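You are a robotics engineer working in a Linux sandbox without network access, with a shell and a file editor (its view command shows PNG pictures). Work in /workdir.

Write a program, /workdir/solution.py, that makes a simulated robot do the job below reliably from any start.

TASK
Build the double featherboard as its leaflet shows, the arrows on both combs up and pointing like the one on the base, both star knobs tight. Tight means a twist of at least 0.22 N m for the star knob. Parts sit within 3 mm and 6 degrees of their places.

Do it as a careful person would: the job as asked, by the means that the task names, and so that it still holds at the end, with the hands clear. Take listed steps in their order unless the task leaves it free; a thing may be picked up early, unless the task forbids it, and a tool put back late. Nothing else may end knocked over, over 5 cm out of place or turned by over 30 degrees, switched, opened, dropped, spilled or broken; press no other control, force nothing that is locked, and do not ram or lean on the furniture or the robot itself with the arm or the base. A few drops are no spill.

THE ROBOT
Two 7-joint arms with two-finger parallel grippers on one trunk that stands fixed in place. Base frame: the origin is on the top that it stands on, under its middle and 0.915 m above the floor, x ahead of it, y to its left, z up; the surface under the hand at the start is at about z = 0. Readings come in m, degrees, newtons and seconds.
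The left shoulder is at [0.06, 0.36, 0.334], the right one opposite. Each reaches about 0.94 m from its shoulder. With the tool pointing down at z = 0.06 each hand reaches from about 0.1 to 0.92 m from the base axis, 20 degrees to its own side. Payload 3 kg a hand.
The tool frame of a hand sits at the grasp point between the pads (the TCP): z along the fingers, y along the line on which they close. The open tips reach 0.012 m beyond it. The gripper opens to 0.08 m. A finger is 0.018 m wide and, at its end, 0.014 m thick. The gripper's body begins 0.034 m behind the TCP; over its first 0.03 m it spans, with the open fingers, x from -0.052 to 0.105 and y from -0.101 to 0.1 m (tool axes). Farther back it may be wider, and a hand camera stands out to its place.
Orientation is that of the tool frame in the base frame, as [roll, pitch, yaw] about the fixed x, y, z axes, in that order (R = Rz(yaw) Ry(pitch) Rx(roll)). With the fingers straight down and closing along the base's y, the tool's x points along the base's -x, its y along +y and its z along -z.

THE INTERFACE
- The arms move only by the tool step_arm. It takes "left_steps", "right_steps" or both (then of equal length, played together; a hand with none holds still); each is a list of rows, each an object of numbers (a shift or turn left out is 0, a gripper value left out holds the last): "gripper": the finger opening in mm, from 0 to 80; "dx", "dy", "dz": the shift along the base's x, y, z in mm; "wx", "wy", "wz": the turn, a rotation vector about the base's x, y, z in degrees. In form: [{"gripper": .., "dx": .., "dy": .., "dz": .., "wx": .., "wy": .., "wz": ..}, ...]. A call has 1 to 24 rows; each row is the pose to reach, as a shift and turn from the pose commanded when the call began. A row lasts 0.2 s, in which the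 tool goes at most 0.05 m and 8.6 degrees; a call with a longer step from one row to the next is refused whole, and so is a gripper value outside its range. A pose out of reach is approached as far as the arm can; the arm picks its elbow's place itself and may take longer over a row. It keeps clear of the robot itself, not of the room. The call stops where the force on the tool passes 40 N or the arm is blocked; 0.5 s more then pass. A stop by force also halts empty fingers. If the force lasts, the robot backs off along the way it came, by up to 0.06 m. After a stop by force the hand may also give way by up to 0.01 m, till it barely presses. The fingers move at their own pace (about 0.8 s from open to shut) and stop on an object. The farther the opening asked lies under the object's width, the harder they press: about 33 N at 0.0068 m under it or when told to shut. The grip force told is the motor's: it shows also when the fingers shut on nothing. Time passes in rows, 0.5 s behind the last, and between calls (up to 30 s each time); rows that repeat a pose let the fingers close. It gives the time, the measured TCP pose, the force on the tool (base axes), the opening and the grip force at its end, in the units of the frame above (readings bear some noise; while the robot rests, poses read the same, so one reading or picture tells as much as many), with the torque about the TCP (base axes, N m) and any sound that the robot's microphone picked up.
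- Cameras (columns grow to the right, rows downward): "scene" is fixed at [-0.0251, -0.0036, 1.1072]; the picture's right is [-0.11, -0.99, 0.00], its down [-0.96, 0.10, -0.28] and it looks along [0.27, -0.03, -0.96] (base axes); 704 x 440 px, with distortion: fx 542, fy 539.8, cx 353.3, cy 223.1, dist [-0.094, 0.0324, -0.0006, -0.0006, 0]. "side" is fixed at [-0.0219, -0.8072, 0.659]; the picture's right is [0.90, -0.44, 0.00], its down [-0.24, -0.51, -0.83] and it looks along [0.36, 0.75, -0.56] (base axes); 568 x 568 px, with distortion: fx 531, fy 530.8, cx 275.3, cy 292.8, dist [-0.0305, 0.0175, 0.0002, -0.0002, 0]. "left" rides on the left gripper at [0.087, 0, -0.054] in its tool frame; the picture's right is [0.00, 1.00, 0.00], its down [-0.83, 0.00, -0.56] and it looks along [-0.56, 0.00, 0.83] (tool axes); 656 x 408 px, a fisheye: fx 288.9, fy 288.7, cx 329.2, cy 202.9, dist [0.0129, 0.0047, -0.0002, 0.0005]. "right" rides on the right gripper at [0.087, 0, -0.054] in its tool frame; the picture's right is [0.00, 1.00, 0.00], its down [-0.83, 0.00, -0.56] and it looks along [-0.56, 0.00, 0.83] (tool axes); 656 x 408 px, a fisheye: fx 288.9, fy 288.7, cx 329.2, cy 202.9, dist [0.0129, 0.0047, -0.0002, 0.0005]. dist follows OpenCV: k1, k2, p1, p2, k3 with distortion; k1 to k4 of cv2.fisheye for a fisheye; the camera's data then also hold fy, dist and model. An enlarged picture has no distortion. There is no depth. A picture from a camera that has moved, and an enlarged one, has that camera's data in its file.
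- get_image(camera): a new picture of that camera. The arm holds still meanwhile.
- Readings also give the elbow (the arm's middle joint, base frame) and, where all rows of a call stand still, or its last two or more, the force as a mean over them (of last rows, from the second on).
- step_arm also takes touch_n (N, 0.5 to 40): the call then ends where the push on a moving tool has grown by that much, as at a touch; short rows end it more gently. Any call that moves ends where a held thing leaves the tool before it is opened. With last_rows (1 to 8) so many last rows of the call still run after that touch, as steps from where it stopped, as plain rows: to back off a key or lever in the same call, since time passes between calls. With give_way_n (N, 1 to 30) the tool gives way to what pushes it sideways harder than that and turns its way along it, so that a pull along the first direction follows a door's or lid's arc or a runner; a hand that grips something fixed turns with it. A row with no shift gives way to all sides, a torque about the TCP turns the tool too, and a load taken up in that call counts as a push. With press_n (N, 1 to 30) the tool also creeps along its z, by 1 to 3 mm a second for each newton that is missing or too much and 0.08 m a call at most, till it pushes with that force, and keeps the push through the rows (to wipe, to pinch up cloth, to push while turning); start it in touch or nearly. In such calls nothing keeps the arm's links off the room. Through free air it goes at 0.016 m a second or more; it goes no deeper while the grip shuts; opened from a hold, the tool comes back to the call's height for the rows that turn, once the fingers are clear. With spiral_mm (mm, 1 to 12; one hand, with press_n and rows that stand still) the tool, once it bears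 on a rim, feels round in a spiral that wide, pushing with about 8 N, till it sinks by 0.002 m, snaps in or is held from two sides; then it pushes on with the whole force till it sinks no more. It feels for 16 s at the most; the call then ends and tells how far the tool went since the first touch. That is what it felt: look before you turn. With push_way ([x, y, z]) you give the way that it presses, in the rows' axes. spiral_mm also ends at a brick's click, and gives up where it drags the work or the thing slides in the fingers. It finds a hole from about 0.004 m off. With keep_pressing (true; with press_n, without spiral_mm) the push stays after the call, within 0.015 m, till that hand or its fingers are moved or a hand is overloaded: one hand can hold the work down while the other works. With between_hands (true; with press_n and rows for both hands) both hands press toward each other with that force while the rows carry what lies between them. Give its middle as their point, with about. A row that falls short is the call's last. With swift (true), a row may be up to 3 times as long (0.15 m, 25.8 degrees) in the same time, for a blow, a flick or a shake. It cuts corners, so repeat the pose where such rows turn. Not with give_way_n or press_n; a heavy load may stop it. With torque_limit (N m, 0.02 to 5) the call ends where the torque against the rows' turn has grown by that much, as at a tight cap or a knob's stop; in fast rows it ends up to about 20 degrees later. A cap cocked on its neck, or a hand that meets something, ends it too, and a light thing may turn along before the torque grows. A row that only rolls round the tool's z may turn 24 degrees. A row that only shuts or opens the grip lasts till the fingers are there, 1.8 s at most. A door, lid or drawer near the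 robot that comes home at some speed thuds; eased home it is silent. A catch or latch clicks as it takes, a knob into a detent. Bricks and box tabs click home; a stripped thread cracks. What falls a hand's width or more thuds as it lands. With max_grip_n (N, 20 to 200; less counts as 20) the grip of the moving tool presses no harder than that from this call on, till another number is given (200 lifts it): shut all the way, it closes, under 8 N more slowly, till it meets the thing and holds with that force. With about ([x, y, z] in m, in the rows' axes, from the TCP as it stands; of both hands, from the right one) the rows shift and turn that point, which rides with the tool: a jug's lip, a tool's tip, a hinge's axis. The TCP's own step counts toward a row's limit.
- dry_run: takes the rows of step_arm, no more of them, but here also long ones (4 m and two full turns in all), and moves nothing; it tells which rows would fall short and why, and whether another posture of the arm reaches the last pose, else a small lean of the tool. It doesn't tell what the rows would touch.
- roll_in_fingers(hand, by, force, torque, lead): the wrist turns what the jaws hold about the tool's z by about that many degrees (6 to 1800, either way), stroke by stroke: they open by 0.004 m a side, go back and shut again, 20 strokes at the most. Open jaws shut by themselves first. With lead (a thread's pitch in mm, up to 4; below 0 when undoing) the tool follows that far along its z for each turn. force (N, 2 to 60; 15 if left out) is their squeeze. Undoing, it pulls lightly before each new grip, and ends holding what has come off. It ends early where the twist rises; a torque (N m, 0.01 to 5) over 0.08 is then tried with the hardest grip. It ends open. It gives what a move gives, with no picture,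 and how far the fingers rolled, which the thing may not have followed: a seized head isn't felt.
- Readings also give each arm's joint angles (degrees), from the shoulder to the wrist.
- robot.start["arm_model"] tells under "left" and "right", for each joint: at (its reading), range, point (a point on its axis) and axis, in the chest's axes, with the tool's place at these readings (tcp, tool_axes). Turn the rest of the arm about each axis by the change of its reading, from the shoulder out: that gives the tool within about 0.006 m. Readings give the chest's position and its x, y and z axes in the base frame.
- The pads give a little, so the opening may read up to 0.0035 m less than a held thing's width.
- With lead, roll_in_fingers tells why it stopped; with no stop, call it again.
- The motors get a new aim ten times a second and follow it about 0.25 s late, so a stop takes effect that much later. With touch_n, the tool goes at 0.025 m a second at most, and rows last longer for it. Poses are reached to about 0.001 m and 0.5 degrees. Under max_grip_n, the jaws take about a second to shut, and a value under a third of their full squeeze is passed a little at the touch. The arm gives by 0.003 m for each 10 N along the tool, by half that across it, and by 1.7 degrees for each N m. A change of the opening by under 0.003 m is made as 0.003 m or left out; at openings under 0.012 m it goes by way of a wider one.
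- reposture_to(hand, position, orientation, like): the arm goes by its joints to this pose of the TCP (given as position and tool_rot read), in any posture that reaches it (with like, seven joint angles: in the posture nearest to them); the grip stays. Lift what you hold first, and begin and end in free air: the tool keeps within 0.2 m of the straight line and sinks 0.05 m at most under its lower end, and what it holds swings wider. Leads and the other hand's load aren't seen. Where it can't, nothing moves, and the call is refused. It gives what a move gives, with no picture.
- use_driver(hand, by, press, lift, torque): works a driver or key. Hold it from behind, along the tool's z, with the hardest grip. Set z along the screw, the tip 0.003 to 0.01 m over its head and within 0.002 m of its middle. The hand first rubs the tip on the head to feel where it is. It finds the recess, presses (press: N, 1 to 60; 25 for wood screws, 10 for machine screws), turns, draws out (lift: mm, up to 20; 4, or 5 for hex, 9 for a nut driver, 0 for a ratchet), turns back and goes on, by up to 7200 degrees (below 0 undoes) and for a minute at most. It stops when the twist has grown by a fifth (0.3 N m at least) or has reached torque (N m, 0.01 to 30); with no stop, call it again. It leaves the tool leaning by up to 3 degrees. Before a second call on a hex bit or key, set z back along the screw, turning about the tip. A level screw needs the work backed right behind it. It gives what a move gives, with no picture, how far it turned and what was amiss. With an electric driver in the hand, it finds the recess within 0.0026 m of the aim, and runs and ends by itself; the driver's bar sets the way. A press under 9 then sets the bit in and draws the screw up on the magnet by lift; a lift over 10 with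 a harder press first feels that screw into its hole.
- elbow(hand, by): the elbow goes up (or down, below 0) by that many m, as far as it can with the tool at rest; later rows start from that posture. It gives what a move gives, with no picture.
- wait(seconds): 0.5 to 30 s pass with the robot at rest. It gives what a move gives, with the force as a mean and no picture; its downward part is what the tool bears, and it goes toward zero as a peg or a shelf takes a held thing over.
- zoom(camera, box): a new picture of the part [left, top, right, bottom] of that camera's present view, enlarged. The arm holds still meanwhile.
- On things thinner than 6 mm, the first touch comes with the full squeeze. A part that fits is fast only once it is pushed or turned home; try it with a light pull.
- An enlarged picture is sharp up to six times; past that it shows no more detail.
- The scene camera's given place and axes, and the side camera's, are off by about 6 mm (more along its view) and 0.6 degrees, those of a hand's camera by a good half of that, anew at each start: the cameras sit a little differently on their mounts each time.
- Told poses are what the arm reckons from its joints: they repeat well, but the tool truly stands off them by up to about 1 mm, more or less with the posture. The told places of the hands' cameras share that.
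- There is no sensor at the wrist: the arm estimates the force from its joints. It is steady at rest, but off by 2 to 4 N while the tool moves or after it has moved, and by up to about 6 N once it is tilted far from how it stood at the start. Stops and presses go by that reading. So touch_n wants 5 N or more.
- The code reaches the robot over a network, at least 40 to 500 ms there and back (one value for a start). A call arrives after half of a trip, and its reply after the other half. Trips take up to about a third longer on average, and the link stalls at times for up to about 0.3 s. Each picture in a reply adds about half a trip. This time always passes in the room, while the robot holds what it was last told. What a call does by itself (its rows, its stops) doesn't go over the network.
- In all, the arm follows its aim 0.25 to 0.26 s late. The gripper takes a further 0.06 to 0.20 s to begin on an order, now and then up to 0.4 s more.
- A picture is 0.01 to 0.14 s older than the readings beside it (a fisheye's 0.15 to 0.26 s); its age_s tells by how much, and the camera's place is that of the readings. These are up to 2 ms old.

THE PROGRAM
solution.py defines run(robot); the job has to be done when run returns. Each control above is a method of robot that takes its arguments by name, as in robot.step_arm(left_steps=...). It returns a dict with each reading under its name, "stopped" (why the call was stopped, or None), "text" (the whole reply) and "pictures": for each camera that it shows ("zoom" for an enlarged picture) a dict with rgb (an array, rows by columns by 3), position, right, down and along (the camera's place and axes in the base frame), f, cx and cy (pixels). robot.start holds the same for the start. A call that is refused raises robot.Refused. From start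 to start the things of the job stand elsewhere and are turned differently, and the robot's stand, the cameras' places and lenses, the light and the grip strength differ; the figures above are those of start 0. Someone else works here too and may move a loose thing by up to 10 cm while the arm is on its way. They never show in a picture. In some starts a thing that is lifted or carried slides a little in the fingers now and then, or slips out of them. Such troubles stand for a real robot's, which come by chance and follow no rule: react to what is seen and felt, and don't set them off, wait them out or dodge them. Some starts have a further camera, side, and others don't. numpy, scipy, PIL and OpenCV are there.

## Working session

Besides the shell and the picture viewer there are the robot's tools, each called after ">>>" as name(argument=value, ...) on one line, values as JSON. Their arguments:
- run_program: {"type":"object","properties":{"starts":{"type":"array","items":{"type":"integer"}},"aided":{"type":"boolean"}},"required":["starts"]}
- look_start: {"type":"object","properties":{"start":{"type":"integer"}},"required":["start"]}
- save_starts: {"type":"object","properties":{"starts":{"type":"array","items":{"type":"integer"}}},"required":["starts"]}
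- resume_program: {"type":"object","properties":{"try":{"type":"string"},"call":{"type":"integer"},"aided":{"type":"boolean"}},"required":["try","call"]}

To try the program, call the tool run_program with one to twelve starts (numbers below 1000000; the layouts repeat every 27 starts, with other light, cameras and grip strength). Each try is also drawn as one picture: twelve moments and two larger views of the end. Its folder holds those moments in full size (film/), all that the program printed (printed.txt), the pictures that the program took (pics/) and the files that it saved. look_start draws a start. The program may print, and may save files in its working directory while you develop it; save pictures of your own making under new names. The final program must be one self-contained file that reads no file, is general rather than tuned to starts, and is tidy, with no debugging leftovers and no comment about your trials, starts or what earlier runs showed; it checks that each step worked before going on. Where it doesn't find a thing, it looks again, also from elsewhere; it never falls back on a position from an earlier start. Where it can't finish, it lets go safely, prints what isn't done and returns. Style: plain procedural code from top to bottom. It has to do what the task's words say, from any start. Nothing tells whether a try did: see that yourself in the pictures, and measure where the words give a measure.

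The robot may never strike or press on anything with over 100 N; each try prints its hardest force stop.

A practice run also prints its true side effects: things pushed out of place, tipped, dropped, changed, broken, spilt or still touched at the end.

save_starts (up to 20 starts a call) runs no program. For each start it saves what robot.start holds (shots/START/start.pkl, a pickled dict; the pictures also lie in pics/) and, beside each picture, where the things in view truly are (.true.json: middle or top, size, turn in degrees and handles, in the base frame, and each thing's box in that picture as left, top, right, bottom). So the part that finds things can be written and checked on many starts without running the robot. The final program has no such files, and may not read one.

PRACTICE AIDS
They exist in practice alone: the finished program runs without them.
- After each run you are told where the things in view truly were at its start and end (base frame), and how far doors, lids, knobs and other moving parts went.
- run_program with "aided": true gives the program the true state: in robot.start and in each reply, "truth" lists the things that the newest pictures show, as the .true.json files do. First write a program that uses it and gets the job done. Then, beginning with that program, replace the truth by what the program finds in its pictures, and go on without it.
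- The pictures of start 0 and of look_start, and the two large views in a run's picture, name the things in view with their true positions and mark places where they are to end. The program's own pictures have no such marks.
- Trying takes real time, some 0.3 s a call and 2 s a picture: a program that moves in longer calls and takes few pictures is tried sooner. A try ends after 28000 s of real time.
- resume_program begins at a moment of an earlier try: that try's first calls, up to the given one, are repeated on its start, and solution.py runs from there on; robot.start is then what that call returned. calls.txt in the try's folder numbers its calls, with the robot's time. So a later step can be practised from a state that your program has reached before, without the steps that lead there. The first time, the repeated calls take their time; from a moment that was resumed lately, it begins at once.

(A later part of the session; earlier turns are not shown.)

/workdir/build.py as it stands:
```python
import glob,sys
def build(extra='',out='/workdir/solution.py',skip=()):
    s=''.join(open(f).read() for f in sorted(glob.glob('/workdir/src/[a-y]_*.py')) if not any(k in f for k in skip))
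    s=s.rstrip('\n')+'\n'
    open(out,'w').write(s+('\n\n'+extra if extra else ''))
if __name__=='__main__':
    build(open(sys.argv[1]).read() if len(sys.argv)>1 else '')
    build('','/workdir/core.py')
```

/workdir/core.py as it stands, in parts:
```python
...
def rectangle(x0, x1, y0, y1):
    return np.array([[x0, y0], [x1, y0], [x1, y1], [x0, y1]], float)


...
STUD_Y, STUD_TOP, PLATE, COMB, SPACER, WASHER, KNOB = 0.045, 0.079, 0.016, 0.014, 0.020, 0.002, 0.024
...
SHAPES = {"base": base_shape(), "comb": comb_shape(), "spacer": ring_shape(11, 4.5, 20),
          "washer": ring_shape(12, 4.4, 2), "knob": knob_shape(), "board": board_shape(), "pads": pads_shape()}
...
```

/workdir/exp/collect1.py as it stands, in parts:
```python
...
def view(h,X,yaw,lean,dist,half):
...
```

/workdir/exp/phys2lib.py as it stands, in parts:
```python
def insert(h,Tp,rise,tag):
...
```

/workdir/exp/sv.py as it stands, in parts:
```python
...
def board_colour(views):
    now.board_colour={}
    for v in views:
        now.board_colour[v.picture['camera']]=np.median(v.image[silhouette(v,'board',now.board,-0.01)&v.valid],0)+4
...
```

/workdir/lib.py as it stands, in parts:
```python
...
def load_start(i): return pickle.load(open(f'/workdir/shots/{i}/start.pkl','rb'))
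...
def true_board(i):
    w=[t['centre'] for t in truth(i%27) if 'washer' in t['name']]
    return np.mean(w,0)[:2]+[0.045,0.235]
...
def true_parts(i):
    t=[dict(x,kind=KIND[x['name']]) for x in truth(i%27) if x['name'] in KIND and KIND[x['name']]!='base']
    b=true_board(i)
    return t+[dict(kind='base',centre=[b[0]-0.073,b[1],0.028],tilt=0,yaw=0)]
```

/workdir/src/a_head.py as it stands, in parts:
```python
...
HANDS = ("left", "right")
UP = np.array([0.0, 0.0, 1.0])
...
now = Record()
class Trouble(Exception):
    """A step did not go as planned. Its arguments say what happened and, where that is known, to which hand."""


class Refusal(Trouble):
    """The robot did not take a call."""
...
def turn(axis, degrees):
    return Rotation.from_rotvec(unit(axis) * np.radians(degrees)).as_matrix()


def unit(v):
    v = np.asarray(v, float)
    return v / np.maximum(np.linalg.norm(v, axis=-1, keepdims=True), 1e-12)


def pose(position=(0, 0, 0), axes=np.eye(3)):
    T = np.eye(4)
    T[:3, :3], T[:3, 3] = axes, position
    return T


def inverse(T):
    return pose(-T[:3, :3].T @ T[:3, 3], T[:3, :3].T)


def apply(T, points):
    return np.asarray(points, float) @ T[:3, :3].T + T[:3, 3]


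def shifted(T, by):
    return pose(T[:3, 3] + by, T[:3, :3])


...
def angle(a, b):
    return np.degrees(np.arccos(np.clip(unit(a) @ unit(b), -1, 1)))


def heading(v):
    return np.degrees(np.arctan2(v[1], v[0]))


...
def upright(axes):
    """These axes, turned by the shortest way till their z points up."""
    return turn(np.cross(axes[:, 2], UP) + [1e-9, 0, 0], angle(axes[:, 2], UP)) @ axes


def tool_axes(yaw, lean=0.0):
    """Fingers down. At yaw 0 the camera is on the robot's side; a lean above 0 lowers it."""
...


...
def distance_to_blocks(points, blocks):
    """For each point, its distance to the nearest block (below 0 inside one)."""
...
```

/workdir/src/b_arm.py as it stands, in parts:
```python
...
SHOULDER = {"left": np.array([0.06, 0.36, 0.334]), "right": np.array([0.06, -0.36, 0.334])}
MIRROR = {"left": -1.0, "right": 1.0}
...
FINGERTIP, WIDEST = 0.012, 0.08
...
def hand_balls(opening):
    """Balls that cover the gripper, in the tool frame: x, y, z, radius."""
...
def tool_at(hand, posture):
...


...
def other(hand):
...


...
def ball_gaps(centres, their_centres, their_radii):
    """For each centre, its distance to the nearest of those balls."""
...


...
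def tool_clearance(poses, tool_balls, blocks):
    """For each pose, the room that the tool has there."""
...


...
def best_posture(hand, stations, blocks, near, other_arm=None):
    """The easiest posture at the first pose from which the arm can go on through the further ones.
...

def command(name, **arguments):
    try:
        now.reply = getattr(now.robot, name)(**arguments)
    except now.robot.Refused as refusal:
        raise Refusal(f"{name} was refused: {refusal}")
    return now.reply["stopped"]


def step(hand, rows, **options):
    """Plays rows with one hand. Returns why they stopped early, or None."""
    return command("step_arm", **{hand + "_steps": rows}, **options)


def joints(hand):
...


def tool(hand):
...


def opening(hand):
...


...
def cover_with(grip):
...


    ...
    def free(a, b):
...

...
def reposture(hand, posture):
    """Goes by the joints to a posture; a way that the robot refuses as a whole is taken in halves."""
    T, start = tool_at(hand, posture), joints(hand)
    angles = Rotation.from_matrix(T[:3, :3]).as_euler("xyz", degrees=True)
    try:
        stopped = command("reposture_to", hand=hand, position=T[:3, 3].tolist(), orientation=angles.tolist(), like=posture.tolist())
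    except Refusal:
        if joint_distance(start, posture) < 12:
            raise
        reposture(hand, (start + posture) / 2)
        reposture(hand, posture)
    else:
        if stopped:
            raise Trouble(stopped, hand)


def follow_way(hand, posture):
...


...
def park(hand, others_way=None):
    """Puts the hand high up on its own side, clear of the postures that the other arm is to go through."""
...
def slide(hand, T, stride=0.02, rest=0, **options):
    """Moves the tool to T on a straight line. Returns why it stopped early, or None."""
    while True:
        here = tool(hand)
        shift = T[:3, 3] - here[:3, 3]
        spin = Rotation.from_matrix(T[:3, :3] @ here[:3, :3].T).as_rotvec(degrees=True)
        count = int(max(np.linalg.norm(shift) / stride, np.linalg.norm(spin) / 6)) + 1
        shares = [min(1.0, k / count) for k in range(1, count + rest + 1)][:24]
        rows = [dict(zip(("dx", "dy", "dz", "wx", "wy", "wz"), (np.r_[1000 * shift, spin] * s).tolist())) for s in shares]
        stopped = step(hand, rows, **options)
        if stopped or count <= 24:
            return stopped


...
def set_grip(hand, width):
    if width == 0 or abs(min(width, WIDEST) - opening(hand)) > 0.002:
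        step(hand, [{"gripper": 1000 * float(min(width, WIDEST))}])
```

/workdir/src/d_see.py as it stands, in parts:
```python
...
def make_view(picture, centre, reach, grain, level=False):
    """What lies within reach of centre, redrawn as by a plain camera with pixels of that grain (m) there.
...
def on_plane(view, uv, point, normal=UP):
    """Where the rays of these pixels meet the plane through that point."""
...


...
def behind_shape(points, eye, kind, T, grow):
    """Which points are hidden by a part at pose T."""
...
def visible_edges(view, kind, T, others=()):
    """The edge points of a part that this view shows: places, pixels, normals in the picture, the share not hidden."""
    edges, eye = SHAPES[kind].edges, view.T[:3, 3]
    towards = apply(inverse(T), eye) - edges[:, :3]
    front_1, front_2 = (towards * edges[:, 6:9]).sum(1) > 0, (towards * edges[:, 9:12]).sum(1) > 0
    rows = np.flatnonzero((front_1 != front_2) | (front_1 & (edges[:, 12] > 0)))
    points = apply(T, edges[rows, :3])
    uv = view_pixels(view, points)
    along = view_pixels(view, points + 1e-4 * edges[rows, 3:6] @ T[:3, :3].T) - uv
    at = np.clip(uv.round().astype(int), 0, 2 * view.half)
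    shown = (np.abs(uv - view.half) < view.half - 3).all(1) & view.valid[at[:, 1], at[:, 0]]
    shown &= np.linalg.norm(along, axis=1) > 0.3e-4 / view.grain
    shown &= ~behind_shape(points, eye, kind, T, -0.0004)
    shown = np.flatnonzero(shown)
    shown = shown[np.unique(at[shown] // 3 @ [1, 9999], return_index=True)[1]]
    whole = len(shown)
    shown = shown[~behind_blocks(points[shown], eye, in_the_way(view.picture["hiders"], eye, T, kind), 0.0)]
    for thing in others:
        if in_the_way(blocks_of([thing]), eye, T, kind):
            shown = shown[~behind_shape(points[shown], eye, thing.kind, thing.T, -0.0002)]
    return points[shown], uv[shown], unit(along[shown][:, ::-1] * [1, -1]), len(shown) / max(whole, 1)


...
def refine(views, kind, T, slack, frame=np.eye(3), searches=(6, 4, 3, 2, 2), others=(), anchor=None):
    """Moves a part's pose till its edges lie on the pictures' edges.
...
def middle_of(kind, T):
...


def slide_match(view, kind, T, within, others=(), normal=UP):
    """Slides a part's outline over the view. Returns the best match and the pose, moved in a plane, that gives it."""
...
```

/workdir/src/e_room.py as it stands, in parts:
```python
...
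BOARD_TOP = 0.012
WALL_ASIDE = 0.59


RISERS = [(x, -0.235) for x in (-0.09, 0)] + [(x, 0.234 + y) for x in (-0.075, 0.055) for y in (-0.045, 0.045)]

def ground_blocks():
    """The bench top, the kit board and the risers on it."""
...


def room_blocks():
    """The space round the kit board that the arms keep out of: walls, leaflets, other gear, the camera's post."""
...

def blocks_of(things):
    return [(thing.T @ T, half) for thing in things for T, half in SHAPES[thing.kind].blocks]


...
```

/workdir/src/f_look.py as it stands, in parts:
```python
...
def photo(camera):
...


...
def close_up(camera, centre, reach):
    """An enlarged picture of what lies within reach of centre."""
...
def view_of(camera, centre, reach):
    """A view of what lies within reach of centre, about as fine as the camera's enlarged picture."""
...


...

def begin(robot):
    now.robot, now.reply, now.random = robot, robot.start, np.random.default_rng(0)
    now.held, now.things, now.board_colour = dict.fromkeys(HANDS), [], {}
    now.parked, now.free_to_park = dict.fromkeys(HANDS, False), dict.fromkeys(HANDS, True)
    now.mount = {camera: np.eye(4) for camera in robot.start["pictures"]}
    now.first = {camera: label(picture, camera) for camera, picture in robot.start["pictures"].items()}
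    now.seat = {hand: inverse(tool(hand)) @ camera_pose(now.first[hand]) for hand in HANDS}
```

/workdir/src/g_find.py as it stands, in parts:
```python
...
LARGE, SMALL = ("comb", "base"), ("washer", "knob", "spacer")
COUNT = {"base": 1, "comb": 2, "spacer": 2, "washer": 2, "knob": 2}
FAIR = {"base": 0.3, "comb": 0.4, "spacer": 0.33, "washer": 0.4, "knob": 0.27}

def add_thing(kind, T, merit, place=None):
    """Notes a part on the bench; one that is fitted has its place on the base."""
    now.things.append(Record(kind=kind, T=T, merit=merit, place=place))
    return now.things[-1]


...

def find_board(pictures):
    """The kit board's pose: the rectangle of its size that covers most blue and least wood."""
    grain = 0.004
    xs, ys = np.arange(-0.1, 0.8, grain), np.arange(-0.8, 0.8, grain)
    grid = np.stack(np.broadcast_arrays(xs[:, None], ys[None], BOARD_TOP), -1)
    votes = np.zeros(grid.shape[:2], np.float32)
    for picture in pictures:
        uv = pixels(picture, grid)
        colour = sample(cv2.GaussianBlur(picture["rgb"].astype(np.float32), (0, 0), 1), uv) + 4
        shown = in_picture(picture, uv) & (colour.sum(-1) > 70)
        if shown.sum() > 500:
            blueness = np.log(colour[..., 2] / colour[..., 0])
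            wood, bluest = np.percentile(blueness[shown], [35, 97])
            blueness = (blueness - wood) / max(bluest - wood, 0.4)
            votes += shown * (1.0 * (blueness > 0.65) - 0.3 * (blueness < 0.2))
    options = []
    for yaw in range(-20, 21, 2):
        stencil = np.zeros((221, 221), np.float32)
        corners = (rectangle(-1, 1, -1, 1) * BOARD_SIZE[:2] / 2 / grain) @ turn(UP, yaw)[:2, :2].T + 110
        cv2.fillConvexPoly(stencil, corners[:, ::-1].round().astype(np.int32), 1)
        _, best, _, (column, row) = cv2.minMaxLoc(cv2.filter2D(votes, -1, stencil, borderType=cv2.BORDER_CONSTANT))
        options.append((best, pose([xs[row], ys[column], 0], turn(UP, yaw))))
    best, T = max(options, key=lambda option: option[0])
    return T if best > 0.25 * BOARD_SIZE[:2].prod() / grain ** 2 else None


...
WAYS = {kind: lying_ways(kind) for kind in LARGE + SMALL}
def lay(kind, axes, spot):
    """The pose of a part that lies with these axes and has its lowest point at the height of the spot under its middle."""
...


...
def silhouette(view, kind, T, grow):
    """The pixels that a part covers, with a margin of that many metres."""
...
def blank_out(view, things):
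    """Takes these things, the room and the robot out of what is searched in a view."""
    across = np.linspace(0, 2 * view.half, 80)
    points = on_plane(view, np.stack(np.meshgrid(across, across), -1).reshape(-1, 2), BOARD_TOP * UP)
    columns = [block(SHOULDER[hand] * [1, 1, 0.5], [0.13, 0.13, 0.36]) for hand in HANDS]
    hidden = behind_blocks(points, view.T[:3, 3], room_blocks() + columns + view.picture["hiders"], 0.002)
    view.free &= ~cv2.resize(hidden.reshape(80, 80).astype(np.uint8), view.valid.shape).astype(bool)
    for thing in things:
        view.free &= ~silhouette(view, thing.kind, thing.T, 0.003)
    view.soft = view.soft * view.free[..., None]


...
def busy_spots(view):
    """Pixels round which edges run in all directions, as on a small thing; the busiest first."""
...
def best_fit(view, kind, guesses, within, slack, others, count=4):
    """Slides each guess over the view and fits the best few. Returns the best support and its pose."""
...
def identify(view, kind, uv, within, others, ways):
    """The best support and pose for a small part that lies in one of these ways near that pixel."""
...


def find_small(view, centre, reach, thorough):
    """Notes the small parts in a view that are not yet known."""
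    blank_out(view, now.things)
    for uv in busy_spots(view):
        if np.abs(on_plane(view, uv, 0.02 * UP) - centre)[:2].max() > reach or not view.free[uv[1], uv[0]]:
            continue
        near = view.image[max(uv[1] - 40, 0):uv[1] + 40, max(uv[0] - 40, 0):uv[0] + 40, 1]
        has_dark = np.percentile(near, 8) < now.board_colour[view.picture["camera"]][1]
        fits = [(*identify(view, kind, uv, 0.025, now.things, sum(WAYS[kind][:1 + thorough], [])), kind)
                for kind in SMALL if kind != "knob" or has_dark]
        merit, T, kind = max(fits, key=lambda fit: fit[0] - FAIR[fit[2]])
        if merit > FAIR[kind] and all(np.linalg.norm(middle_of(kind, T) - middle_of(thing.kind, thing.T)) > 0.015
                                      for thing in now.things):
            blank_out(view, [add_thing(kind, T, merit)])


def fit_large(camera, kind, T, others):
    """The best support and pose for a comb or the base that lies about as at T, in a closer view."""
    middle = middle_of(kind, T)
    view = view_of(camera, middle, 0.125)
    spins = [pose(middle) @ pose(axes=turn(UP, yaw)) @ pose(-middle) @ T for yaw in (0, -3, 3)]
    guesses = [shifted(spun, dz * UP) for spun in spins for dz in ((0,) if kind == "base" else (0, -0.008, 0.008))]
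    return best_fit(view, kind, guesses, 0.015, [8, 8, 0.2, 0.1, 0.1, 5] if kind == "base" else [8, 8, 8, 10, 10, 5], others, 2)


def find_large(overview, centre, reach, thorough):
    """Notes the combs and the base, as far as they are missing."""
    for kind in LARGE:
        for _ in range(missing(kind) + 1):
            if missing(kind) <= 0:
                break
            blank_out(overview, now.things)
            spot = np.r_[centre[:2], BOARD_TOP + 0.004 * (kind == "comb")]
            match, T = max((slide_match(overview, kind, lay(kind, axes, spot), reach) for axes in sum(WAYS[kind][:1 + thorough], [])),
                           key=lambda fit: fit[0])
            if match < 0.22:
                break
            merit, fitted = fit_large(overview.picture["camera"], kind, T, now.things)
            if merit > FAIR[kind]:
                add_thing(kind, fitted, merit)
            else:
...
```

```bash
cd /workdir; python3 - <<'E'
p='src/b_arm.py'; s=open(p).read()
s=s.replace("def step(hand, rows","def play(hand, rows").replace("stopped = step(hand","stopped = play(hand").replace("        step(hand, [{\"gripper\"","        play(hand, [{\"gripper\"")
s=s.replace("Trouble(stopped, hand)","Trouble(stopped)")
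s=s.replace('''def command(name, **arguments):
''','''def command(name, **arguments):
    """Calls the robot and sees to it that the hands still have what they held. Returns why it stopped early, or None."""
''')
s=s.replace('''        raise Refusal(f"{name} was refused: {refusal}")
''','''        raise Refusal(f"{name} was refused: {refusal}")
    for hand, grip in now.held.items():
        if grip and opening(hand) < grip.width - 0.007:
            now.held[hand], now.spot = None, apply(tool(hand) @ grip.T, SHAPES[grip.kind].middle)
            raise Trouble(f"a {grip.kind} slipped out of the {hand} hand")
''')
open(p,'w').write(s)
p='src/a_head.py'; s=open(p).read()
s=s.replace(" Its arguments say what happened and, where that is known, to which hand.","")
open(p,'w').write(s)

p='src/e_room.py'; s=open(p).read()
a=s.index('def blocks_of(')
s=s[:a]+'''def riders(kind, T):
    """The parts that are fitted on a thing that stands at T."""
    return [Record(kind=part.kind, T=T @ part.T) for part in now.fitted.values() if kind == "base"]


def known(but=None):
    """All parts whose places are known, except those in the hands."""
    things = [thing for thing in now.things if thing is not but]
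    return things + [part for thing in things for part in riders(thing.kind, thing.T)]


def blocks_of(things):
    return [(thing.T @ T, half) for thing in things for T, half in SHAPES[thing.kind].blocks]


def obstacles(but=None):
    return ground_blocks() + room_blocks() + blocks_of(known(but))
'''
s=s.replace("WALL_ASIDE = 0.59\n\n\nRISERS","WALL_ASIDE = 0.59\nRISERS")
open(p,'w').write(s)

p='src/d_see.py'; s=open(p).read()
s=s.replace('''    whole = len(shown)
''','''    for part in riders(kind, T):
        shown = shown[~behind_shape(points[shown], eye, part.kind, part.T, 0.0005)]
    whole = len(shown)
''')
open(p,'w').write(s)

p='src/f_look.py'; s=open(p).read()
a=s.index('def begin(')
s=s[:a].rstrip('\n')+'\n'
open(p,'w').write(s)

p='src/g_find.py'; s=open(p).read()
a=s.index('def add_thing('); b=s.index('def find_board(')
s=s[:a]+'''def add_thing(kind, T, merit):
    now.things.append(Record(kind=kind, T=T, merit=merit))
    return now.things[-1]


def forget(thing):
    now.things = [kept for kept in now.things if kept is not thing]


def doubts(kind, T):
    """How often a part that was taken to lie there could not be picked up."""
    return sum(np.linalg.norm(middle_of(kind, T) - spot) < 0.012 for spot in now.misses)


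def lying(kind):
    """The things of a kind that lie on the bench, the surest first."""
    things = [thing for thing in now.things if thing.kind == kind]
    return sorted(things, key=lambda thing: doubts(kind, thing.T) - thing.merit - 0.3 * thing.T[2, 2])


def missing(kind):
    return COUNT[kind] - sum(thing.kind == kind for thing in [*now.things, *now.fitted.values(), *now.held.values()] if thing)


'''+s[b:]
s=s.replace('''    for thing in things:
        view.free &= ~silhouette(view, thing.kind, thing.T, 0.003)''','''    for thing in things:
        view.free &= ~silhouette(view, thing.kind, thing.T, 0.003)''')
a=s.index('def find_small(')
s=s[:a]+'''def find_small(view, centre, reach, thorough):
    """Notes the small parts in a view that are not yet known."""
    blank_out(view, known())
    for uv in busy_spots(view):
        if np.abs(on_plane(view, uv, 0.02 * UP) - centre)[:2].max() > reach or not view.free[uv[1], uv[0]]:
            continue
        near = view.image[max(uv[1] - 40, 0):uv[1] + 40, max(uv[0] - 40, 0):uv[0] + 40, 1]
        has_dark = np.percentile(near, 8) < now.board_colour[view.picture["camera"]][1]
        fits = [(*identify(view, kind, uv, 0.025, known(), sum(WAYS[kind][:1 + thorough], [])), kind)
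                for kind in SMALL if kind != "knob" or has_dark]
        merit, T, kind = max(fits, key=lambda fit: fit[0] - FAIR[fit[2]])
        is_new = all(np.linalg.norm(middle_of(kind, T) - middle_of(thing.kind, thing.T)) > 0.012 for thing in known())
        if merit > FAIR[kind] and is_new and doubts(kind, T) < 2:
            blank_out(view, [add_thing(kind, T, merit)])


def fit_large(view, kind, T, others, within=0.015):
    """The best support and pose for a comb or the base that lies about as at T."""
    middle = middle_of(kind, T)
    spins = [pose(middle) @ pose(axes=turn(UP, yaw)) @ pose(-middle) @ T for yaw in (0, -3, 3)]
    guesses = [shifted(spun, dz * UP) for spun in spins for dz in ((0,) if kind == "base" else (0, -0.008, 0.008))]
    return best_fit(view, kind, guesses, within, [8, 8, 0.2, 0.1, 0.1, 5] if kind == "base" else [8, 8, 8, 10, 10, 5], others, 2)


def find_large(overview, centre, reach, thorough):
    """Notes the combs and the base, as far as they are missing."""
    for kind in LARGE:
        for _ in range(missing(kind) + 1):
            if missing(kind) <= 0:
                break
            blank_out(overview, known())
            spot = np.r_[centre[:2], BOARD_TOP + 0.004 * (kind == "comb")]
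            match, T = max((slide_match(overview, kind, lay(kind, axes, spot), reach) for axes in sum(WAYS[kind][:1 + thorough], [])),
                           key=lambda fit: fit[0])
            if match < 0.22:
                break
            merit, fitted = fit_large(view_of(overview.picture["camera"], middle_of(kind, T), 0.125), kind, T, known())
            if merit > FAIR[kind]:
                add_thing(kind, fitted, merit)
            else:
                blank_out(overview, [Record(kind=kind, T=T)])


def scan(hand, centre, reach, thorough=False):
    """Looks afresh at what lies within reach of centre, from where the hand's camera is."""
    overview = make_view(photo(hand), centre, reach + 0.1, reach / 110, level=True)
    if hand not in now.board_colour:
        now.board = refine([overview], "board", now.board, [20, 20, 0.1, 0.05, 0.05, 2], searches=(12, 8, 6, 4, 3, 2))
        now.board_colour[hand] = np.median(overview.image[silhouette(overview, "board", now.board, -0.01) & overview.valid], 0) + 4
    for thing in now.things:
        if np.abs(middle_of(thing.kind, thing.T) - centre)[:2].max() < reach - 0.02:
            forget(thing)
    find_large(overview, centre, reach, thorough)
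    for dx, dy in rectangle(-0.5, 0.5, -0.5, 0.5) * reach:
        tile = centre + [dx, dy, 0]
        picture = close_up(hand, tile, reach / 2 + 0.035)
        find_small(make_view(picture, tile, reach / 2 + 0.04, 0.0005, level=True), tile, reach / 2 + 0.005, thorough)
    for kind in SMALL:
        while missing(kind) < 0:
            forget(lying(kind)[-1])


def overlook(hands, target, distance, yaw=0, slant=0):
    """Brings the camera of one of these hands to that distance above the target. Returns the hand."""
    sight = turn([0, 1, 0], -19) @ UP
    options, blocks = [], obstacles()
    for extra in (0, 35, -35, 70, -70, 110, -110, 180):
        for hand, lean in itertools.product(hands, (0, 14, -14)):
            axes = tool_axes(yaw + extra, slant + lean - 19)
            T = pose(target - axes @ (now.seat[hand][:3, 3] + distance * sight), axes)
            found = tool_clearance([T], hand_balls(WIDEST), blocks)[0] > 0.03 and best_posture(hand, [T], blocks, joints(hand))
            if found:
                options.append((found[0] + 6 * abs(lean) + abs(extra), hand, found[1]))
        if options and min(option[0] for option in options) < 150 + abs(extra):
            break
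    if not options:
        raise Trouble(f"no camera can be brought above {target.round(2)}")
    _, hand, posture = min(options, key=lambda option: option[0])
    park(other(hand), np.linspace(joints(hand), posture, 12))
    follow_way(hand, posture)
    set_grip(hand, WIDEST)
    return hand
'''
open(p,'w').write(s)
E
cat > src/h_plan.py <<'E'


# ---------------------------------------------------------------- planning
# A grip says how a hand holds a part: its kind, its pose T in the tool frame, and the width between the fingers.

TOP_COMB = PLATE + COMB + SPACER

# The places on the base, in the leaflet's order. The upper comb leans its weight a little back onto the spacers.
PLACES = [Record(name=name, kind=name.split()[-1], spot=np.array(spot)) for name, spot in (
    ("lower comb", (0, 0, PLATE)),
    ("first spacer", (0, STUD_Y, PLATE + COMB)), ("second spacer", (0, -STUD_Y, PLATE + COMB)),
    ("upper comb", (-0.0012, 0, TOP_COMB)),
    ("first washer", (0, STUD_Y, TOP_COMB + COMB)), ("second washer", (0, -STUD_Y, TOP_COMB + COMB)),
    ("first knob", (0, -STUD_Y, TOP_COMB + COMB + WASHER)), ("second knob", (0, STUD_Y, TOP_COMB + COMB + WASHER)))]

THREAD_START = STUD_TOP - 0.005
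HOVER = 0.08
LEANS = (0, 10, -10, 22, -22, 35, -35, -48)
RESTS = {"comb": (0, 180), "spacer": (0, 90), "washer": (0,), "knob": (0, 90, 180)}


def across(first, step):
    return [turn(UP, a)[:, 0] for a in range(first, 180, step)]


# Where the fingers may close on a part: point, direction, width, how far the TCP may stand back from the point, a cost.
PINCHES = {
    "comb": [((0.0145, y, 0.007), (1, 0, 0), 0.056, (0.009, 0.0115), 1000 * abs(y)) for y in (0, -0.03, 0.03)]
    + [((x, 0, 0.007), UP, COMB, (0.002, 0.007), 60) for x in (0, 0.028)],
    "spacer": [((0, 0, 0.01), way, 0.022, (0.007, 0.0095), 0) for way in across(0, 15)]
    + [((0, 0, 0.01), UP, SPACER, (0.005, 0.008), 60)],
    "washer": [((0, 0, 0.001), way, 0.024, (0.007, 0.0135), 0) for way in across(0, 15)],
    "knob": [((0, 0, 0.018), way, 0.0355, (0.003, 0.0085), 0) for way in across(30, 60)]
    + [((0, 0, 0.018), way, 0.039, (0.003, 0.0085), 40) for way in across(0, 60)]
    + [((0, 0, 0.002), way, 0.0192, (0.003, 0.006), 40) for way in across(0, 30)]}


def base_pose():
    if not lying("base"):
        raise Trouble("the base is not where it was")
    return lying("base")[0].T


def backed(T, distance):
    return T @ pose([0, 0, -distance])


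def right_way_up(kind, T, up=UP):
    """A ring has no top and no front: of its equal poses, the one with z most nearly up and y across that."""
    if kind not in ("spacer", "washer"):
        return T
    z = T[:3, 2] * (1 if T[:3, 2] @ up >= 0 else -1)
    y = unit(np.cross(z, [1, 0, 0]) if angle(z, up) < 8 else np.cross(up, z))
    axes = np.c_[np.cross(y, z), y, z]
    return pose(middle_of(kind, T) - axes @ SHAPES[kind].middle, axes)


def grips_on(kind, T, blocks):
    """The grips that an open hand can take on a part at T, the best first; each has its cost and its opening."""
    grips, points = [], apply(T, SHAPES[kind].edges[::2, :3])
    blocks = [one for one in blocks if distance_to_blocks(T[None, :3, 3], [one])[0] < 0.25]
    for point, way, width, backs, cost in PINCHES[kind]:
        way, shut = T[:3, :3] @ way, hand_balls(width + 0.004)
        for y, lean in itertools.product((way, -way) if abs(way[2]) < 0.35 else (), LEANS):
            z = unit(y * y[2] - UP)
            axes = np.c_[np.cross(y, z), y, z] @ turn([0, 1, 0], -lean)
            ways = list(itertools.product(range(len(backs)), (0, -0.004, 0.004)))
            poses = [pose(apply(T, point) + axes @ [aside, 0, -backs[k]], axes) for k, aside in ways]
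            options = []
            for spare in (0.018, 0.008):
                balls = hand_balls(min(width + spare, WIDEST))
                options += [(cost + 2 * abs(lean) + 60 * k + 8000 * abs(aside) + 5000 * (0.018 - spare) + 20000 * max(0, 0.005 - room),
                             at, width + spare, backs[k], balls)
                            for (k, aside), at, room in zip(ways, poses, tool_clearance(poses, balls, blocks)) if room > 0.0012]
            for price, at, wide, back, balls in sorted(options, key=lambda option: option[0])[:4]:
                if (ball_gaps(points, apply(at, shut[:, :3]), shut[:, 3]).min() > 0
                        and (tool_clearance([backed(at, d) for d in (0.02, 0.05, HOVER)], balls, blocks) > (0.002, 0.004, 0.012)).all()):
                    grips.append(Record(kind=kind, T=inverse(at) @ T, width=width, opening=wide, cost=price, feels=back > FINGERTIP))
                    break
    return sorted(grips, key=lambda grip: grip.cost)


def tool_for(grip, place, yaw):
    """The tool's pose that has a part at its place, or a knob at the start of its thread. A comb leaves no choice of yaw."""
    T = base_pose() @ pose(np.r_[place.spot[:2], THREAD_START] if grip.kind == "knob" else place.spot)
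    if grip.kind != "comb":
        T = pose(T[:3, 3], turn(UP, yaw + 90 - heading(grip.T[1, :3])))
    return T @ inverse(grip.T)


def viewpoint_for(grip, place, seat):
    """The tool's pose from which the camera sees both the part in the hand and the studs."""
    height = STUD_TOP + 0.022 - (THREAD_START if grip.kind == "knob" else place.spot[2])
    return shifted(seat, base_pose()[:3, :3] @ [0.09 * (grip.kind == "comb"), 0, height])


def plan_fitting(hand, grip, place, near):
    """How a hand with that grip best brings the part to its place, or None."""
    lean = angle(grip.T[:3, 2], -UP)
    if lean > (9 if grip.kind == "knob" else 36):
        return None
    blocks, balls, plans = obstacles(), hand_balls(min(grip.width + 0.012, WIDEST)), []
    for yaw in (0,) if grip.kind == "comb" else (0, 30, -30, 60, -60, 90, -90, 135, -135, 180):
        if plans and abs(yaw) > abs(plans[0].yaw) + 30:
            break
        seat = tool_for(grip, place, yaw)
        viewpoint = viewpoint_for(grip, place, seat)
        drops = np.array([0] if grip.kind == "knob" else [0, 0.002, 0.004, 0.006])
        room = tool_clearance([shifted(seat, drop * UP) for drop in drops], balls, blocks)
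        if grip.kind == "knob":
            room = room.clip(max=tool_clearance([tool_for(grip, place, a) for a in range(0, 360, 20)], balls, blocks).min())
        prices = np.where(room > 0.0008, 12000 * drops + 15000 * np.maximum(0, 0.004 - room), np.inf)
        if np.isfinite(prices.min()) and tool_clearance([viewpoint], balls, blocks)[0] > 0.015:
            found = best_posture(hand, [viewpoint, seat], blocks, near)
            if found:
                plans.append(Record(cost=found[0] + prices.min() + 0.7 * abs(yaw) + lean, posture=found[1],
                                    yaw=yaw, drop=drops[prices.argmin()]))
    return min(plans, key=lambda plan: plan.cost, default=None)


def plan_meeting(giver, grip, theirs, near):
    """The postures in which two hands best meet, pointing at each other, with a part between them. Or None."""
    taker, blocks, plans = other(giver), obstacles(), []
    for y, spin in itertools.product((0, -0.14, 0.14), range(5, 360, 45)):
        middle = np.array([now.board[0, 3] + 0.06, y, 0.23])
        at = pose(middle, turn([1, 0, 0], -90 * MIRROR[giver]) @ turn(UP, spin))
        at_theirs = at @ grip.T @ inverse(theirs.T)
        if min(tool_clearance([T], cover_with(held), blocks)[0] for T, held in ((at, grip), (at_theirs, theirs))) < 0.025:
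            continue
        giving = best_posture(giver, [at, backed(at, HOVER)], blocks, near)
        taking = giving and best_posture(taker, [backed(at_theirs, HOVER), at_theirs], blocks, joints(taker))
        if taking:
            over_base = max(0, 0.15 - abs(y - base_pose()[1, 3]))
            plans.append(Record(cost=giving[0] + taking[0] + 500 * over_base, giving=giving[1], taking=taking[1], grip=theirs))
    return min(plans, key=lambda plan: plan.cost, default=None)


def plan_handover(giver, grip, place, near):
    """How a part that is held from below best goes over to the other hand, so that this one can fit it. Or None."""
    if angle(grip.T[:3, 2], UP) > 36 or grip.kind not in ("comb", "knob"):
        return None
    mine, plans = hand_balls(min(grip.width + 0.018, WIDEST)), []
    for theirs in grips_on(grip.kind, pose(UP), []):
        if plans and theirs.cost > plans[0].grip.cost + 25:
            break
        balls = hand_balls(min(theirs.opening, WIDEST))
        apart = min((ball_gaps(apply(backed(grip.T @ inverse(theirs.T), d), balls[:, :3]), mine[:, :3], mine[:, 3]) - balls[:, 3]).min()
                    for d in (0, 0.02))
        fitting = apart > 0.004 and plan_fitting(other(giver), theirs, place, joints(other(giver)))
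        meeting = fitting and plan_meeting(giver, grip, theirs, near)
        if meeting:
            meeting.cost += fitting.cost + theirs.cost
            plans.append(meeting)
    return min(plans, key=lambda plan: plan.cost, default=None)


def free_spots(kind, start):
    """Spots on the kit board with room for a part: well away from other things, and not far from start."""
    grid = np.array(list(itertools.product(np.linspace(-0.1, 0.1, 9), np.linspace(-0.32, 0.32, 25), [BOARD_TOP])))
    spots = apply(now.board, grid)
    room = distance_to_blocks(spots + 0.004 * UP, obstacles()[2:]) - (0.04 if kind == "comb" else 0.02)
    from_base = np.linalg.norm((spots - base_pose()[:3, 3])[:, :2], axis=1)
    cost = (np.linalg.norm((spots - start)[:, :2], axis=1) + 8 * np.maximum(0, 0.05 - room)
            + 3 * np.maximum(0, 0.2 - from_base) + 2 * np.abs(grid[:, 0] + 0.01))
    chosen = []
    for k in np.argsort(cost):
        if room[k] > 0.005 and from_base[k] > 0.14 and all(np.linalg.norm(spots[k] - spot) > 0.055 for spot in chosen):
            chosen.append(spots[k])
    return chosen[:8]


def plan_setting_down(hand, grip, rest, near, slack=15):
    """How a hand best puts a part on the kit board, tilted by about that angle of rest. Or None."""
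    blocks, balls = obstacles(), hand_balls(min(grip.width + 0.012, WIDEST))
    tilts = {lean: angle((tool_axes(0, lean) @ grip.T[:3, :3])[:, 2], UP) for lean in (0, *range(-48, 36, 4), 35)}
    misses = {lean: abs((min(tilt, 180 - tilt) if grip.kind in ("spacer", "washer") else tilt) - rest) for lean, tilt in tilts.items()}
    leans = sorted((lean for lean in misses if misses[lean] <= slack), key=lambda lean: misses[lean] + 0.2 * abs(lean))
    spots = free_spots(grip.kind, tool_at(hand, near)[:3, 3]) if leans else []
    for lean, spot in itertools.product(leans[:1] + leans[2::2], spots):
        plans = []
        for yaw in range(-135, 181, 45):
            T = lay(grip.kind, tool_axes(yaw, lean) @ grip.T[:3, :3], spot)
            poses = [shifted(T @ inverse(grip.T), drop * UP) for drop in (0, 0.003, 0.006)]
            poses = [at for at, room in zip(poses, tool_clearance(poses, balls, blocks)) if room > 0.0008]
            if poses and distance_to_blocks(apply(T, SHAPES[grip.kind].edges[::4, :3]), blocks[2:]).min() > 0.008:
                found = best_posture(hand, [shifted(poses[0], HOVER * UP), poses[0]], blocks, near)
                if found:
                    plans.append(Record(cost=found[0] + 6 * misses[lean], posture=found[1], at=poses[0], T=T))
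        if plans:
            return min(plans, key=lambda plan: plan.cost)
    return None


def plan_picking(thing, place):
    """The best hand, grip and posture for a part: to fit it at once, by way of the other hand, or to put it down better."""
    T, blocks = right_way_up(thing.kind, thing.T), obstacles(but=thing)
    grips = grips_on(thing.kind, T, blocks)
    sequels = [(plan_fitting, place), (plan_handover, place)] if thing.kind == place.kind else []
    starts = {}
    for plan_sequel, aim in sequels + [(plan_setting_down, rest) for rest in RESTS[thing.kind]]:
        plans = []
        for number, grip in enumerate(grips):
            if plans and grip.cost > plans[0].grip.cost + 35:
                break
            at = T @ inverse(grip.T)
            for hand in HANDS:
                if (number, hand) not in starts:
                    starts[number, hand] = best_posture(hand, [backed(at, HOVER), at, shifted(at, HOVER * UP)], blocks, joints(hand))
                start = starts[number, hand]
                if start and all(grip.cost + start[0] < plan.first_cost + 50 for plan in plans):
                    sequel = plan_sequel(hand, grip, aim, start[1])
                    if sequel:
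                        plans.append(Record(first_cost=grip.cost + start[0], cost=grip.cost + start[0] + sequel.cost,
                                            hand=hand, grip=grip, posture=start[1], at=at, sequel=plan_sequel))
        if plans:
            return min(plans, key=lambda plan: plan.cost)
    raise Trouble(f"no hand can take the {thing.kind} at {T[:3, 3].round(3)}")
E
cat > exp/p1.py <<'E'
import sys; sys.path.insert(0,'/workdir')
from core import *
import core
from lib import *
import time
np.set_printoptions(precision=3,suppress=True,linewidth=160)
def world(i):
    st=load_start(i); now.reply=st; now.random=np.random.default_rng(0); now.held=dict.fromkeys(HANDS); now.fitted={}; now.misses=[]; now.things=[]
    b=true_board(i); now.board=pose([b[0],b[1],0]); add_thing('base',pose([b[0]-0.05,b[1],0.012]),1)
    add_thing('comb',pose([b[0]-0.075-0.0145,b[1]+0.234,0.02]),1); add_thing('comb',pose([b[0]+0.055+0.0145,b[1]+0.234,0.034],turn([0,1,0],180)),1)
    for p in true_parts(i):
        k=p['kind']
        if k in SMALL:
            t=p['tilt'] if p['tilt']>8 else 0
            if t in (0,180): R=turn(UP,p['yaw']+90)@turn([0,1,0],t)
            else: R=turn(UP,p['yaw']+(0 if k=='spacer' else KY))@turn([0,1,0],t)@turn(UP,30)
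            z=0.02 if k=='washer' else (0.012 if p['centre'][2]>0.02 else 0)
            add_thing(k,lay(k,R,np.r_[p['centre'][:2],z]),1)
KY=90
if __name__=='__main__':
  for i in range(int(sys.argv[1]),27,2):
    world(i); out=[]; t0=time.time()
    for n,place in enumerate(PLACES):
        for rnd in range(4):
            th=lying(place.kind)[0]; t=time.time()
            try: pl=plan_picking(th,place)
            except Trouble as e: out.append('FAIL '+str(e)); forget(th); break
            lean=angle(pl.at[:3,2],-UP)
            out.append(f"{place.kind[0]}:{pl.hand[0]}{pl.sequel.__name__[5]} l{lean:.0f} g{pl.grip.cost:.0f} c{pl.cost:.0f} {time.time()-t:.1f}s")
            forget(th)
            if pl.sequel is plan_setting_down:
                for rest in RESTS[th.kind]:
                    sd=plan_setting_down(pl.hand,pl.grip,rest,pl.posture)
                    if sd: break
                R=right_way_up(th.kind,sd.T)[:3,:3]
                if rest==0: R=upright(R)
                add_thing(th.kind,lay(th.kind,R,np.r_[middle_of(th.kind,sd.T)[:2],0.012]),2)
            else: break
        now.fitted[place.name]=Record(kind=place.kind,T=pose(place.spot))
    print(i,round(time.time()-t0),' | '.join(out),flush=True)
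E
python3 build.py; export OMP_NUM_THREADS=1 OPENBLAS_NUM_THREADS=1; cd exp; (timeout 500 python3 p1.py 0 > /tmp/p0.txt 2>&1 &) ; timeout 500 python3 p1.py 1 > /tmp/p1.txt 2>&1; sleep 5; cat /tmp/p0.txt /tmp/p1.txt
```

```text
0 38 c:rf l10 g20 c147 0.3s | s:lf l0 g0 c252 1.6s | s:rf l0 g0 c96 1.5s | c:lh l0 g0 c278 30.9s | w:lf l0 g20 c218 0.7s | w:rf l0 g20 c216 1.1s | k:lf l0 g102 c163 0.7s | k:lf l0 g0 c86 0.7s
2 36 c:rf l10 g20 c134 0.2s | s:lf l0 g0 c86 0.9s | s:lf l0 g0 c87 0.8s | c:lh l10 g20 c253 29.5s | w:lf l0 g20 c230 1.1s | w:rf l0 g20 c215 1.7s | k:rf l0 g0 c69 1.1s | k:lf l0 g0 c144 1.1s
4 50 c:rf l10 g20 c175 0.3s | s:rf l0 g0 c97 1.2s | s:rf l0 g0 c92 1.7s | c:lh l10 g20 c318 41.2s | w:lf l0 g20 c315 1.3s | w:rf l0 g20 c217 1.7s | k:lf l0 g0 c100 1.5s | k:rf l0 g0 c59 1.4s
6 36 c:rf l10 g20 c136 0.4s | s:lf l0 g0 c87 2.4s | s:rs l0 g80 c315 0.7s | s:rs l48 g128 c216 1.1s | s:lf l0 g0 c212 2.1s | c:lh l10 g20 c253 25.8s | w:lf l0 g20 c232 1.1s | w:rf l0 g20 c213 1.4s | k:lf l0 g0 c160 0.5s | k:rf l0 g0 c79 0.7s
8 48 c:rf l10 g20 c153 0.2s | s:rf l0 g32 c159 0.4s | s:ls l0 g80 c228 0.3s | s:rs l35 g136 c302 0.9s | s:lf l0 g0 c187 1.8s | c:lh l10 g20 c253 37.9s | w:lf l0 g20 c229 1.4s | w:rf l0 g20 c204 1.9s | k:rf l0 g0 c50 1.7s | k:rf l0 g0 c53 1.3s
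10 57 c:rf l10 g20 c218 0.3s | s:lf l10 g20 c220 1.5s | s:lf l0 g0 c102 1.2s | c:lh l0 g30 c240 41.0s | w:rf l0 g20 c240 1.8s | w:rf l0 g20 c188 1.7s | k:lf l0 g0 c112 1.1s | k:rs l10 g60 c147 1.8s | k:rs l10 g60 c120 2.4s | k:rs l0 g40 c121 2.7s | k:rs l35 g110 c374 1.1s
12 42 c:rf l10 g20 c180 0.3s | s:rf l0 g0 c110 2.3s | s:rf l0 g0 c107 1.2s | c:lh l0 g30 c254 33.5s | w:lf l0 g20 c281 1.3s | w:lf l0 g20 c213 1.2s | k:lf l0 g110 c270 0.8s | k:rf l0 g0 c53 0.9s
14 45 c:rf l10 g20 c149 0.3s | s:rf l10 g86 c176 1.0s | s:lf l0 g0 c88 1.6s | c:lh l10 g20 c251 37.3s | w:lf l0 g20 c228 1.3s | w:rf l0 g20 c207 1.8s | k:lf l0 g26 c112 0.9s | k:lf l0 g0 c178 0.8s
16 41 c:rf l10 g20 c185 0.3s | s:rf l0 g0 c113 2.6s | s:rs l0 g80 c258 0.7s | s:rs l35 g102 c298 1.3s | s:lf l0 g0 c156 1.9s | c:lh l0 g30 c260 30.1s | w:lf l0 g20 c282 1.1s | w:lf l0 g20 c213 1.1s | k:lf l0 g110 c265 0.7s | k:rf l0 g0 c68 0.8s
18 44 c:rf l0 g0 c216 0.3s | s:rf l0 g0 c112 1.1s | s:lf l0 g0 c92 1.9s | c:lh l0 g30 c287 37.1s | w:lf l0 g20 c240 0.7s | w:lf l0 g20 c234 0.9s | k:lf l0 g174 c227 0.9s | k:rf l0 g0 c56 1.3s
20 42 c:rf l10 g20 c175 0.3s | s:lf l0 g0 c265 1.7s | s:rf l0 g0 c90 1.9s | c:lh l10 g20 c321 34.7s | w:lf l0 g20 c314 1.0s | w:rf l0 g20 c219 1.0s | k:lf l0 g0 c152 0.5s | k:rf l0 g0 c57 0.8s
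1 35 c:rf l10 g20 c139 0.3s | s:lf l0 g0 c225 0.7s | s:lf l0 g0 c98 1.9s | c:lh l0 g0 c268 29.2s | w:lf l0 g20 c224 0.7s | w:rf l0 g20 c206 1.0s | k:rf l0 g110 c316 0.6s | k:rf l0 g0 c50 0.9s
3 56 c:rf l10 g20 c159 0.2s | s:rf l0 g0 c130 0.6s | s:rf l0 g0 c95 1.4s | c:lh l10 g20 c305 44.1s | w:lf l0 g20 c246 1.5s | w:lf l0 g20 c204 1.4s | k:lf l0 g0 c65 1.3s | k:ls l0 g40 c282 1.0s | k:rs l10 g60 c156 2.0s | k:rs l48 g138 c272 1.1s | k:lf l0 g0 c167 1.2s
5 54 c:rf l10 g20 c164 0.4s | s:lf l0 g0 c217 1.3s | s:rf l0 g0 c106 0.4s | c:lh l10 g20 c310 47.9s | w:lf l0 g20 c244 1.3s | w:lf l0 g20 c205 1.1s | k:rf l0 g0 c85 0.9s | k:rf l0 g0 c60 0.8s
7 45 c:rf l10 g20 c183 0.3s | s:rf l0 g0 c108 1.2s | s:rf l0 g0 c140 1.5s | c:lh l0 g0 c268 37.8s | w:lf l0 g20 c277 1.2s | w:lf l0 g20 c206 1.2s | k:lf l0 g0 c127 0.9s | k:rf l0 g0 c57 1.0s
9 42 c:rf l10 g20 c182 0.4s | s:rf l0 g0 c164 1.0s | s:lf l0 g0 c97 1.7s | c:lh l10 g20 c321 33.5s | w:lf l0 g20 c311 1.4s | w:lf l0 g20 c216 1.7s | k:lf l0 g0 c166 1.3s | k:rf l0 g0 c80 1.5s
11 58 c:rf l10 g20 c145 0.4s | s:rf l0 g0 c122 2.5s | s:rs l10 g120 c315 0.7s | s:rs l48 g128 c408 1.2s | s:lf l0 g0 c207 1.7s | c:lh l0 g30 c292 48.2s | w:lf l0 g25 c240 1.1s | w:lf l0 g20 c228 0.8s | k:lf l0 g0 c163 0.4s | k:rf l0 g0 c55 1.0s
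13 56 c:rf l10 g20 c146 0.3s | s:lf l0 g0 c98 1.6s | s:rf l0 g0 c131 1.3s | c:lh l0 g30 c304 47.6s | w:lf l0 g20 c250 1.1s | w:lf l0 g20 c248 1.2s | k:rs l35 g233 c544 0.6s | k:lf l0 g0 c228 1.0s | k:lf l0 g0 c103 0.9s
15 43 c:rf l10 g20 c184 0.3s | s:lf l10 g51 c222 0.7s | s:rf l0 g0 c121 1.6s | c:lh l0 g30 c259 35.5s | w:lf l0 g20 c279 1.3s | w:lf l0 g20 c209 1.1s | k:rf l0 g0 c49 1.0s | k:rf l0 g0 c57 1.2s
17 35 c:rf l10 g20 c161 0.2s | s:lf l0 g0 c167 1.4s | s:rs l0 g80 c245 0.4s | s:rs l35 g102 c289 0.9s | s:lf l0 g0 c170 1.4s | c:lh l0 g30 c267 28.0s | w:lf l0 g20 c219 0.8s | w:rf l0 g20 c196 1.0s | k:rf l0 g0 c51 0.7s | k:rf l48 g172 c574 0.2s
19 36 c:rf l10 g20 c160 0.2s | s:rf l0 g0 c98 1.5s | s:rf l0 g0 c122 1.1s | c:lh l10 g20 c300 30.6s | w:lf l0 g20 c246 0.7s | w:lf l0 g20 c206 0.7s | k:rf l0 g0 c121 0.5s | k:rf l0 g0 c82 0.6s
```

```bash
cd /workdir; python3 - <<'E'
p='src/h_plan.py'; s=open(p).read()
a=s.index('def plan_handover('); b=s.index('def free_spots(')
s=s[:a]+'''def plan_handover(giver, grip, place, near):
    """How a part that is held from below best goes over to the other hand, so that this one can fit it. Or None."""
    if angle(grip.T[:3, 2], UP) > 36 or grip.kind not in FREE_GRIPS:
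        return None
    mine, options = hand_balls(min(grip.width + 0.018, WIDEST)), []
    for theirs in FREE_GRIPS[grip.kind]:
        if options and theirs.cost > options[0][1].cost + 25:
            break
        balls = hand_balls(min(theirs.opening, WIDEST))
        centres = np.array([apply(backed(grip.T @ inverse(theirs.T), d), balls[:, :3]) for d in (0, 0.02)])
        if (ball_gaps(centres, mine[:, :3], mine[:, 3]) - balls[:, 3]).min() > 0.004:
            fitting = plan_fitting(other(giver), theirs, place, joints(other(giver)))
            if fitting:
                options.append((fitting.cost + theirs.cost, theirs))
    for cost, theirs in sorted(options, key=lambda option: option[0]):
        meeting = plan_meeting(giver, grip, theirs, near)
        if meeting:
            meeting.cost += cost
            return meeting
    return None


'''+s[b:]
s=s.replace("range(5, 360, 45))","range(5, 360, 90))")
s=s.replace('''def tool_for(''','''FREE_GRIPS = {kind: grips_on(kind, pose(UP), []) for kind in ("comb", "knob")}


def tool_for(''')
s=s.replace('''                    plans.append(Record(cost=found[0] + 6 * misses[lean], posture=found[1], at=poses[0], T=T))
''','''                    # A part on its side is easiest to stand up when its top points at the arm.
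                    askew = (rest == 90) * angle(T[:3, 2], (SHOULDER[hand] - spot) * [1, 1, 0])
                    plans.append(Record(cost=found[0] + 6 * misses[lean] + 3 * askew, posture=found[1], at=poses[0], T=T))
''')
open(p,'w').write(s)
E
python3 build.py; export OMP_NUM_THREADS=1 OPENBLAS_NUM_THREADS=1; cd exp; (timeout 500 python3 p1.py 0 > /tmp/p0.txt 2>&1 &) ; timeout 500 python3 p1.py 1 > /tmp/p1.txt 2>&1; sleep 15; cat /tmp/p0.txt /tmp/p1.txt | sed 's/ | w:[^|]*| w:[^|]*//; s/c:rf[^|]*| //' | egrep '^(3|10|13|17|2[0-9]) '
```

```text
10 17 s:lf l10 g20 c220 1.4s | s:lf l0 g0 c102 1.1s | c:lh l10 g20 c246 3.3s| k:lf l0 g0 c112 1.0s | k:rs l10 g60 c178 1.7s | k:rs l10 g60 c171 2.4s | k:rs l35 g110 c374 1.1s | k:rf l0 g0 c120 1.4s
20 11 s:lf l0 g0 c265 1.7s | s:rf l0 g0 c90 1.8s | c:lh l10 g20 c336 2.9s| k:lf l0 g0 c152 0.8s | k:rf l0 g0 c57 1.2s
22 14 s:rf l0 g0 c104 1.5s | s:ls l10 g120 c483 0.2s | s:rs l35 g102 c276 1.0s | s:lf l0 g0 c199 2.2s | c:lh l10 g20 c282 3.1s| k:lf l0 g32 c117 1.0s | k:rs l48 g194 c465 0.9s | k:lf l0 g0 c161 1.1s
24 12 s:lf l0 g20 c142 0.8s | s:rf l0 g0 c95 2.4s | c:lh l10 g20 c261 3.3s| k:lf l0 g0 c114 1.0s | k:lf l0 g0 c84 1.3s
26 12 s:rf l0 g0 c92 2.0s | s:lf l0 g0 c89 1.7s | c:lh l10 g20 c259 3.3s| k:lf l0 g110 c190 1.0s | k:rf l0 g0 c50 1.2s
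3 10 s:rf l0 g0 c130 1.0s | s:rf l0 g0 c95 1.7s | c:lh l0 g30 c308 2.7s| k:lf l0 g0 c65 0.7s | k:ls l0 g40 c352 0.5s | k:rs l48 g140 c262 0.6s | k:lf l0 g0 c167 0.6s
13 14 s:lf l0 g0 c98 2.4s | s:rf l0 g0 c131 2.0s | c:lh l0 g30 c304 4.3s| k:rs l35 g233 c544 0.6s | k:lf l0 g0 c228 1.0s | k:lf l0 g0 c103 0.9s
17 14 s:lf l0 g0 c167 1.9s | s:rs l0 g80 c297 0.6s | s:rs l48 g128 c245 1.3s | s:lf l0 g0 c170 1.8s | c:lh l10 g20 c282 3.5s| k:rf l0 g0 c51 1.0s | k:rf l48 g172 c574 0.4s
21 14 s:rf l0 g0 c213 1.6s | s:lf l0 g0 c152 1.7s | c:lh l10 g20 c342 3.4s| k:rf l0 g0 c60 1.6s | k:rf l0 g0 c62 1.6s
23 9 s:rf l0 g20 c156 0.8s | s:ls l10 g120 c310 0.4s | s:rs l48 g145 c260 1.0s | s:rf l0 g0 c94 1.4s | c:lh l0 g0 c283 2.1s| k:lf l0 g0 c142 0.7s | k:rf l0 g0 c66 0.8s
25 15 s:lf l10 g58 c241 0.4s | s:rf l0 g0 c91 0.9s | c:lh l0 g30 c307 3.8s| k:rf l0 g0 c67 1.2s | k:lh l10 g60 c416 5.8s
```

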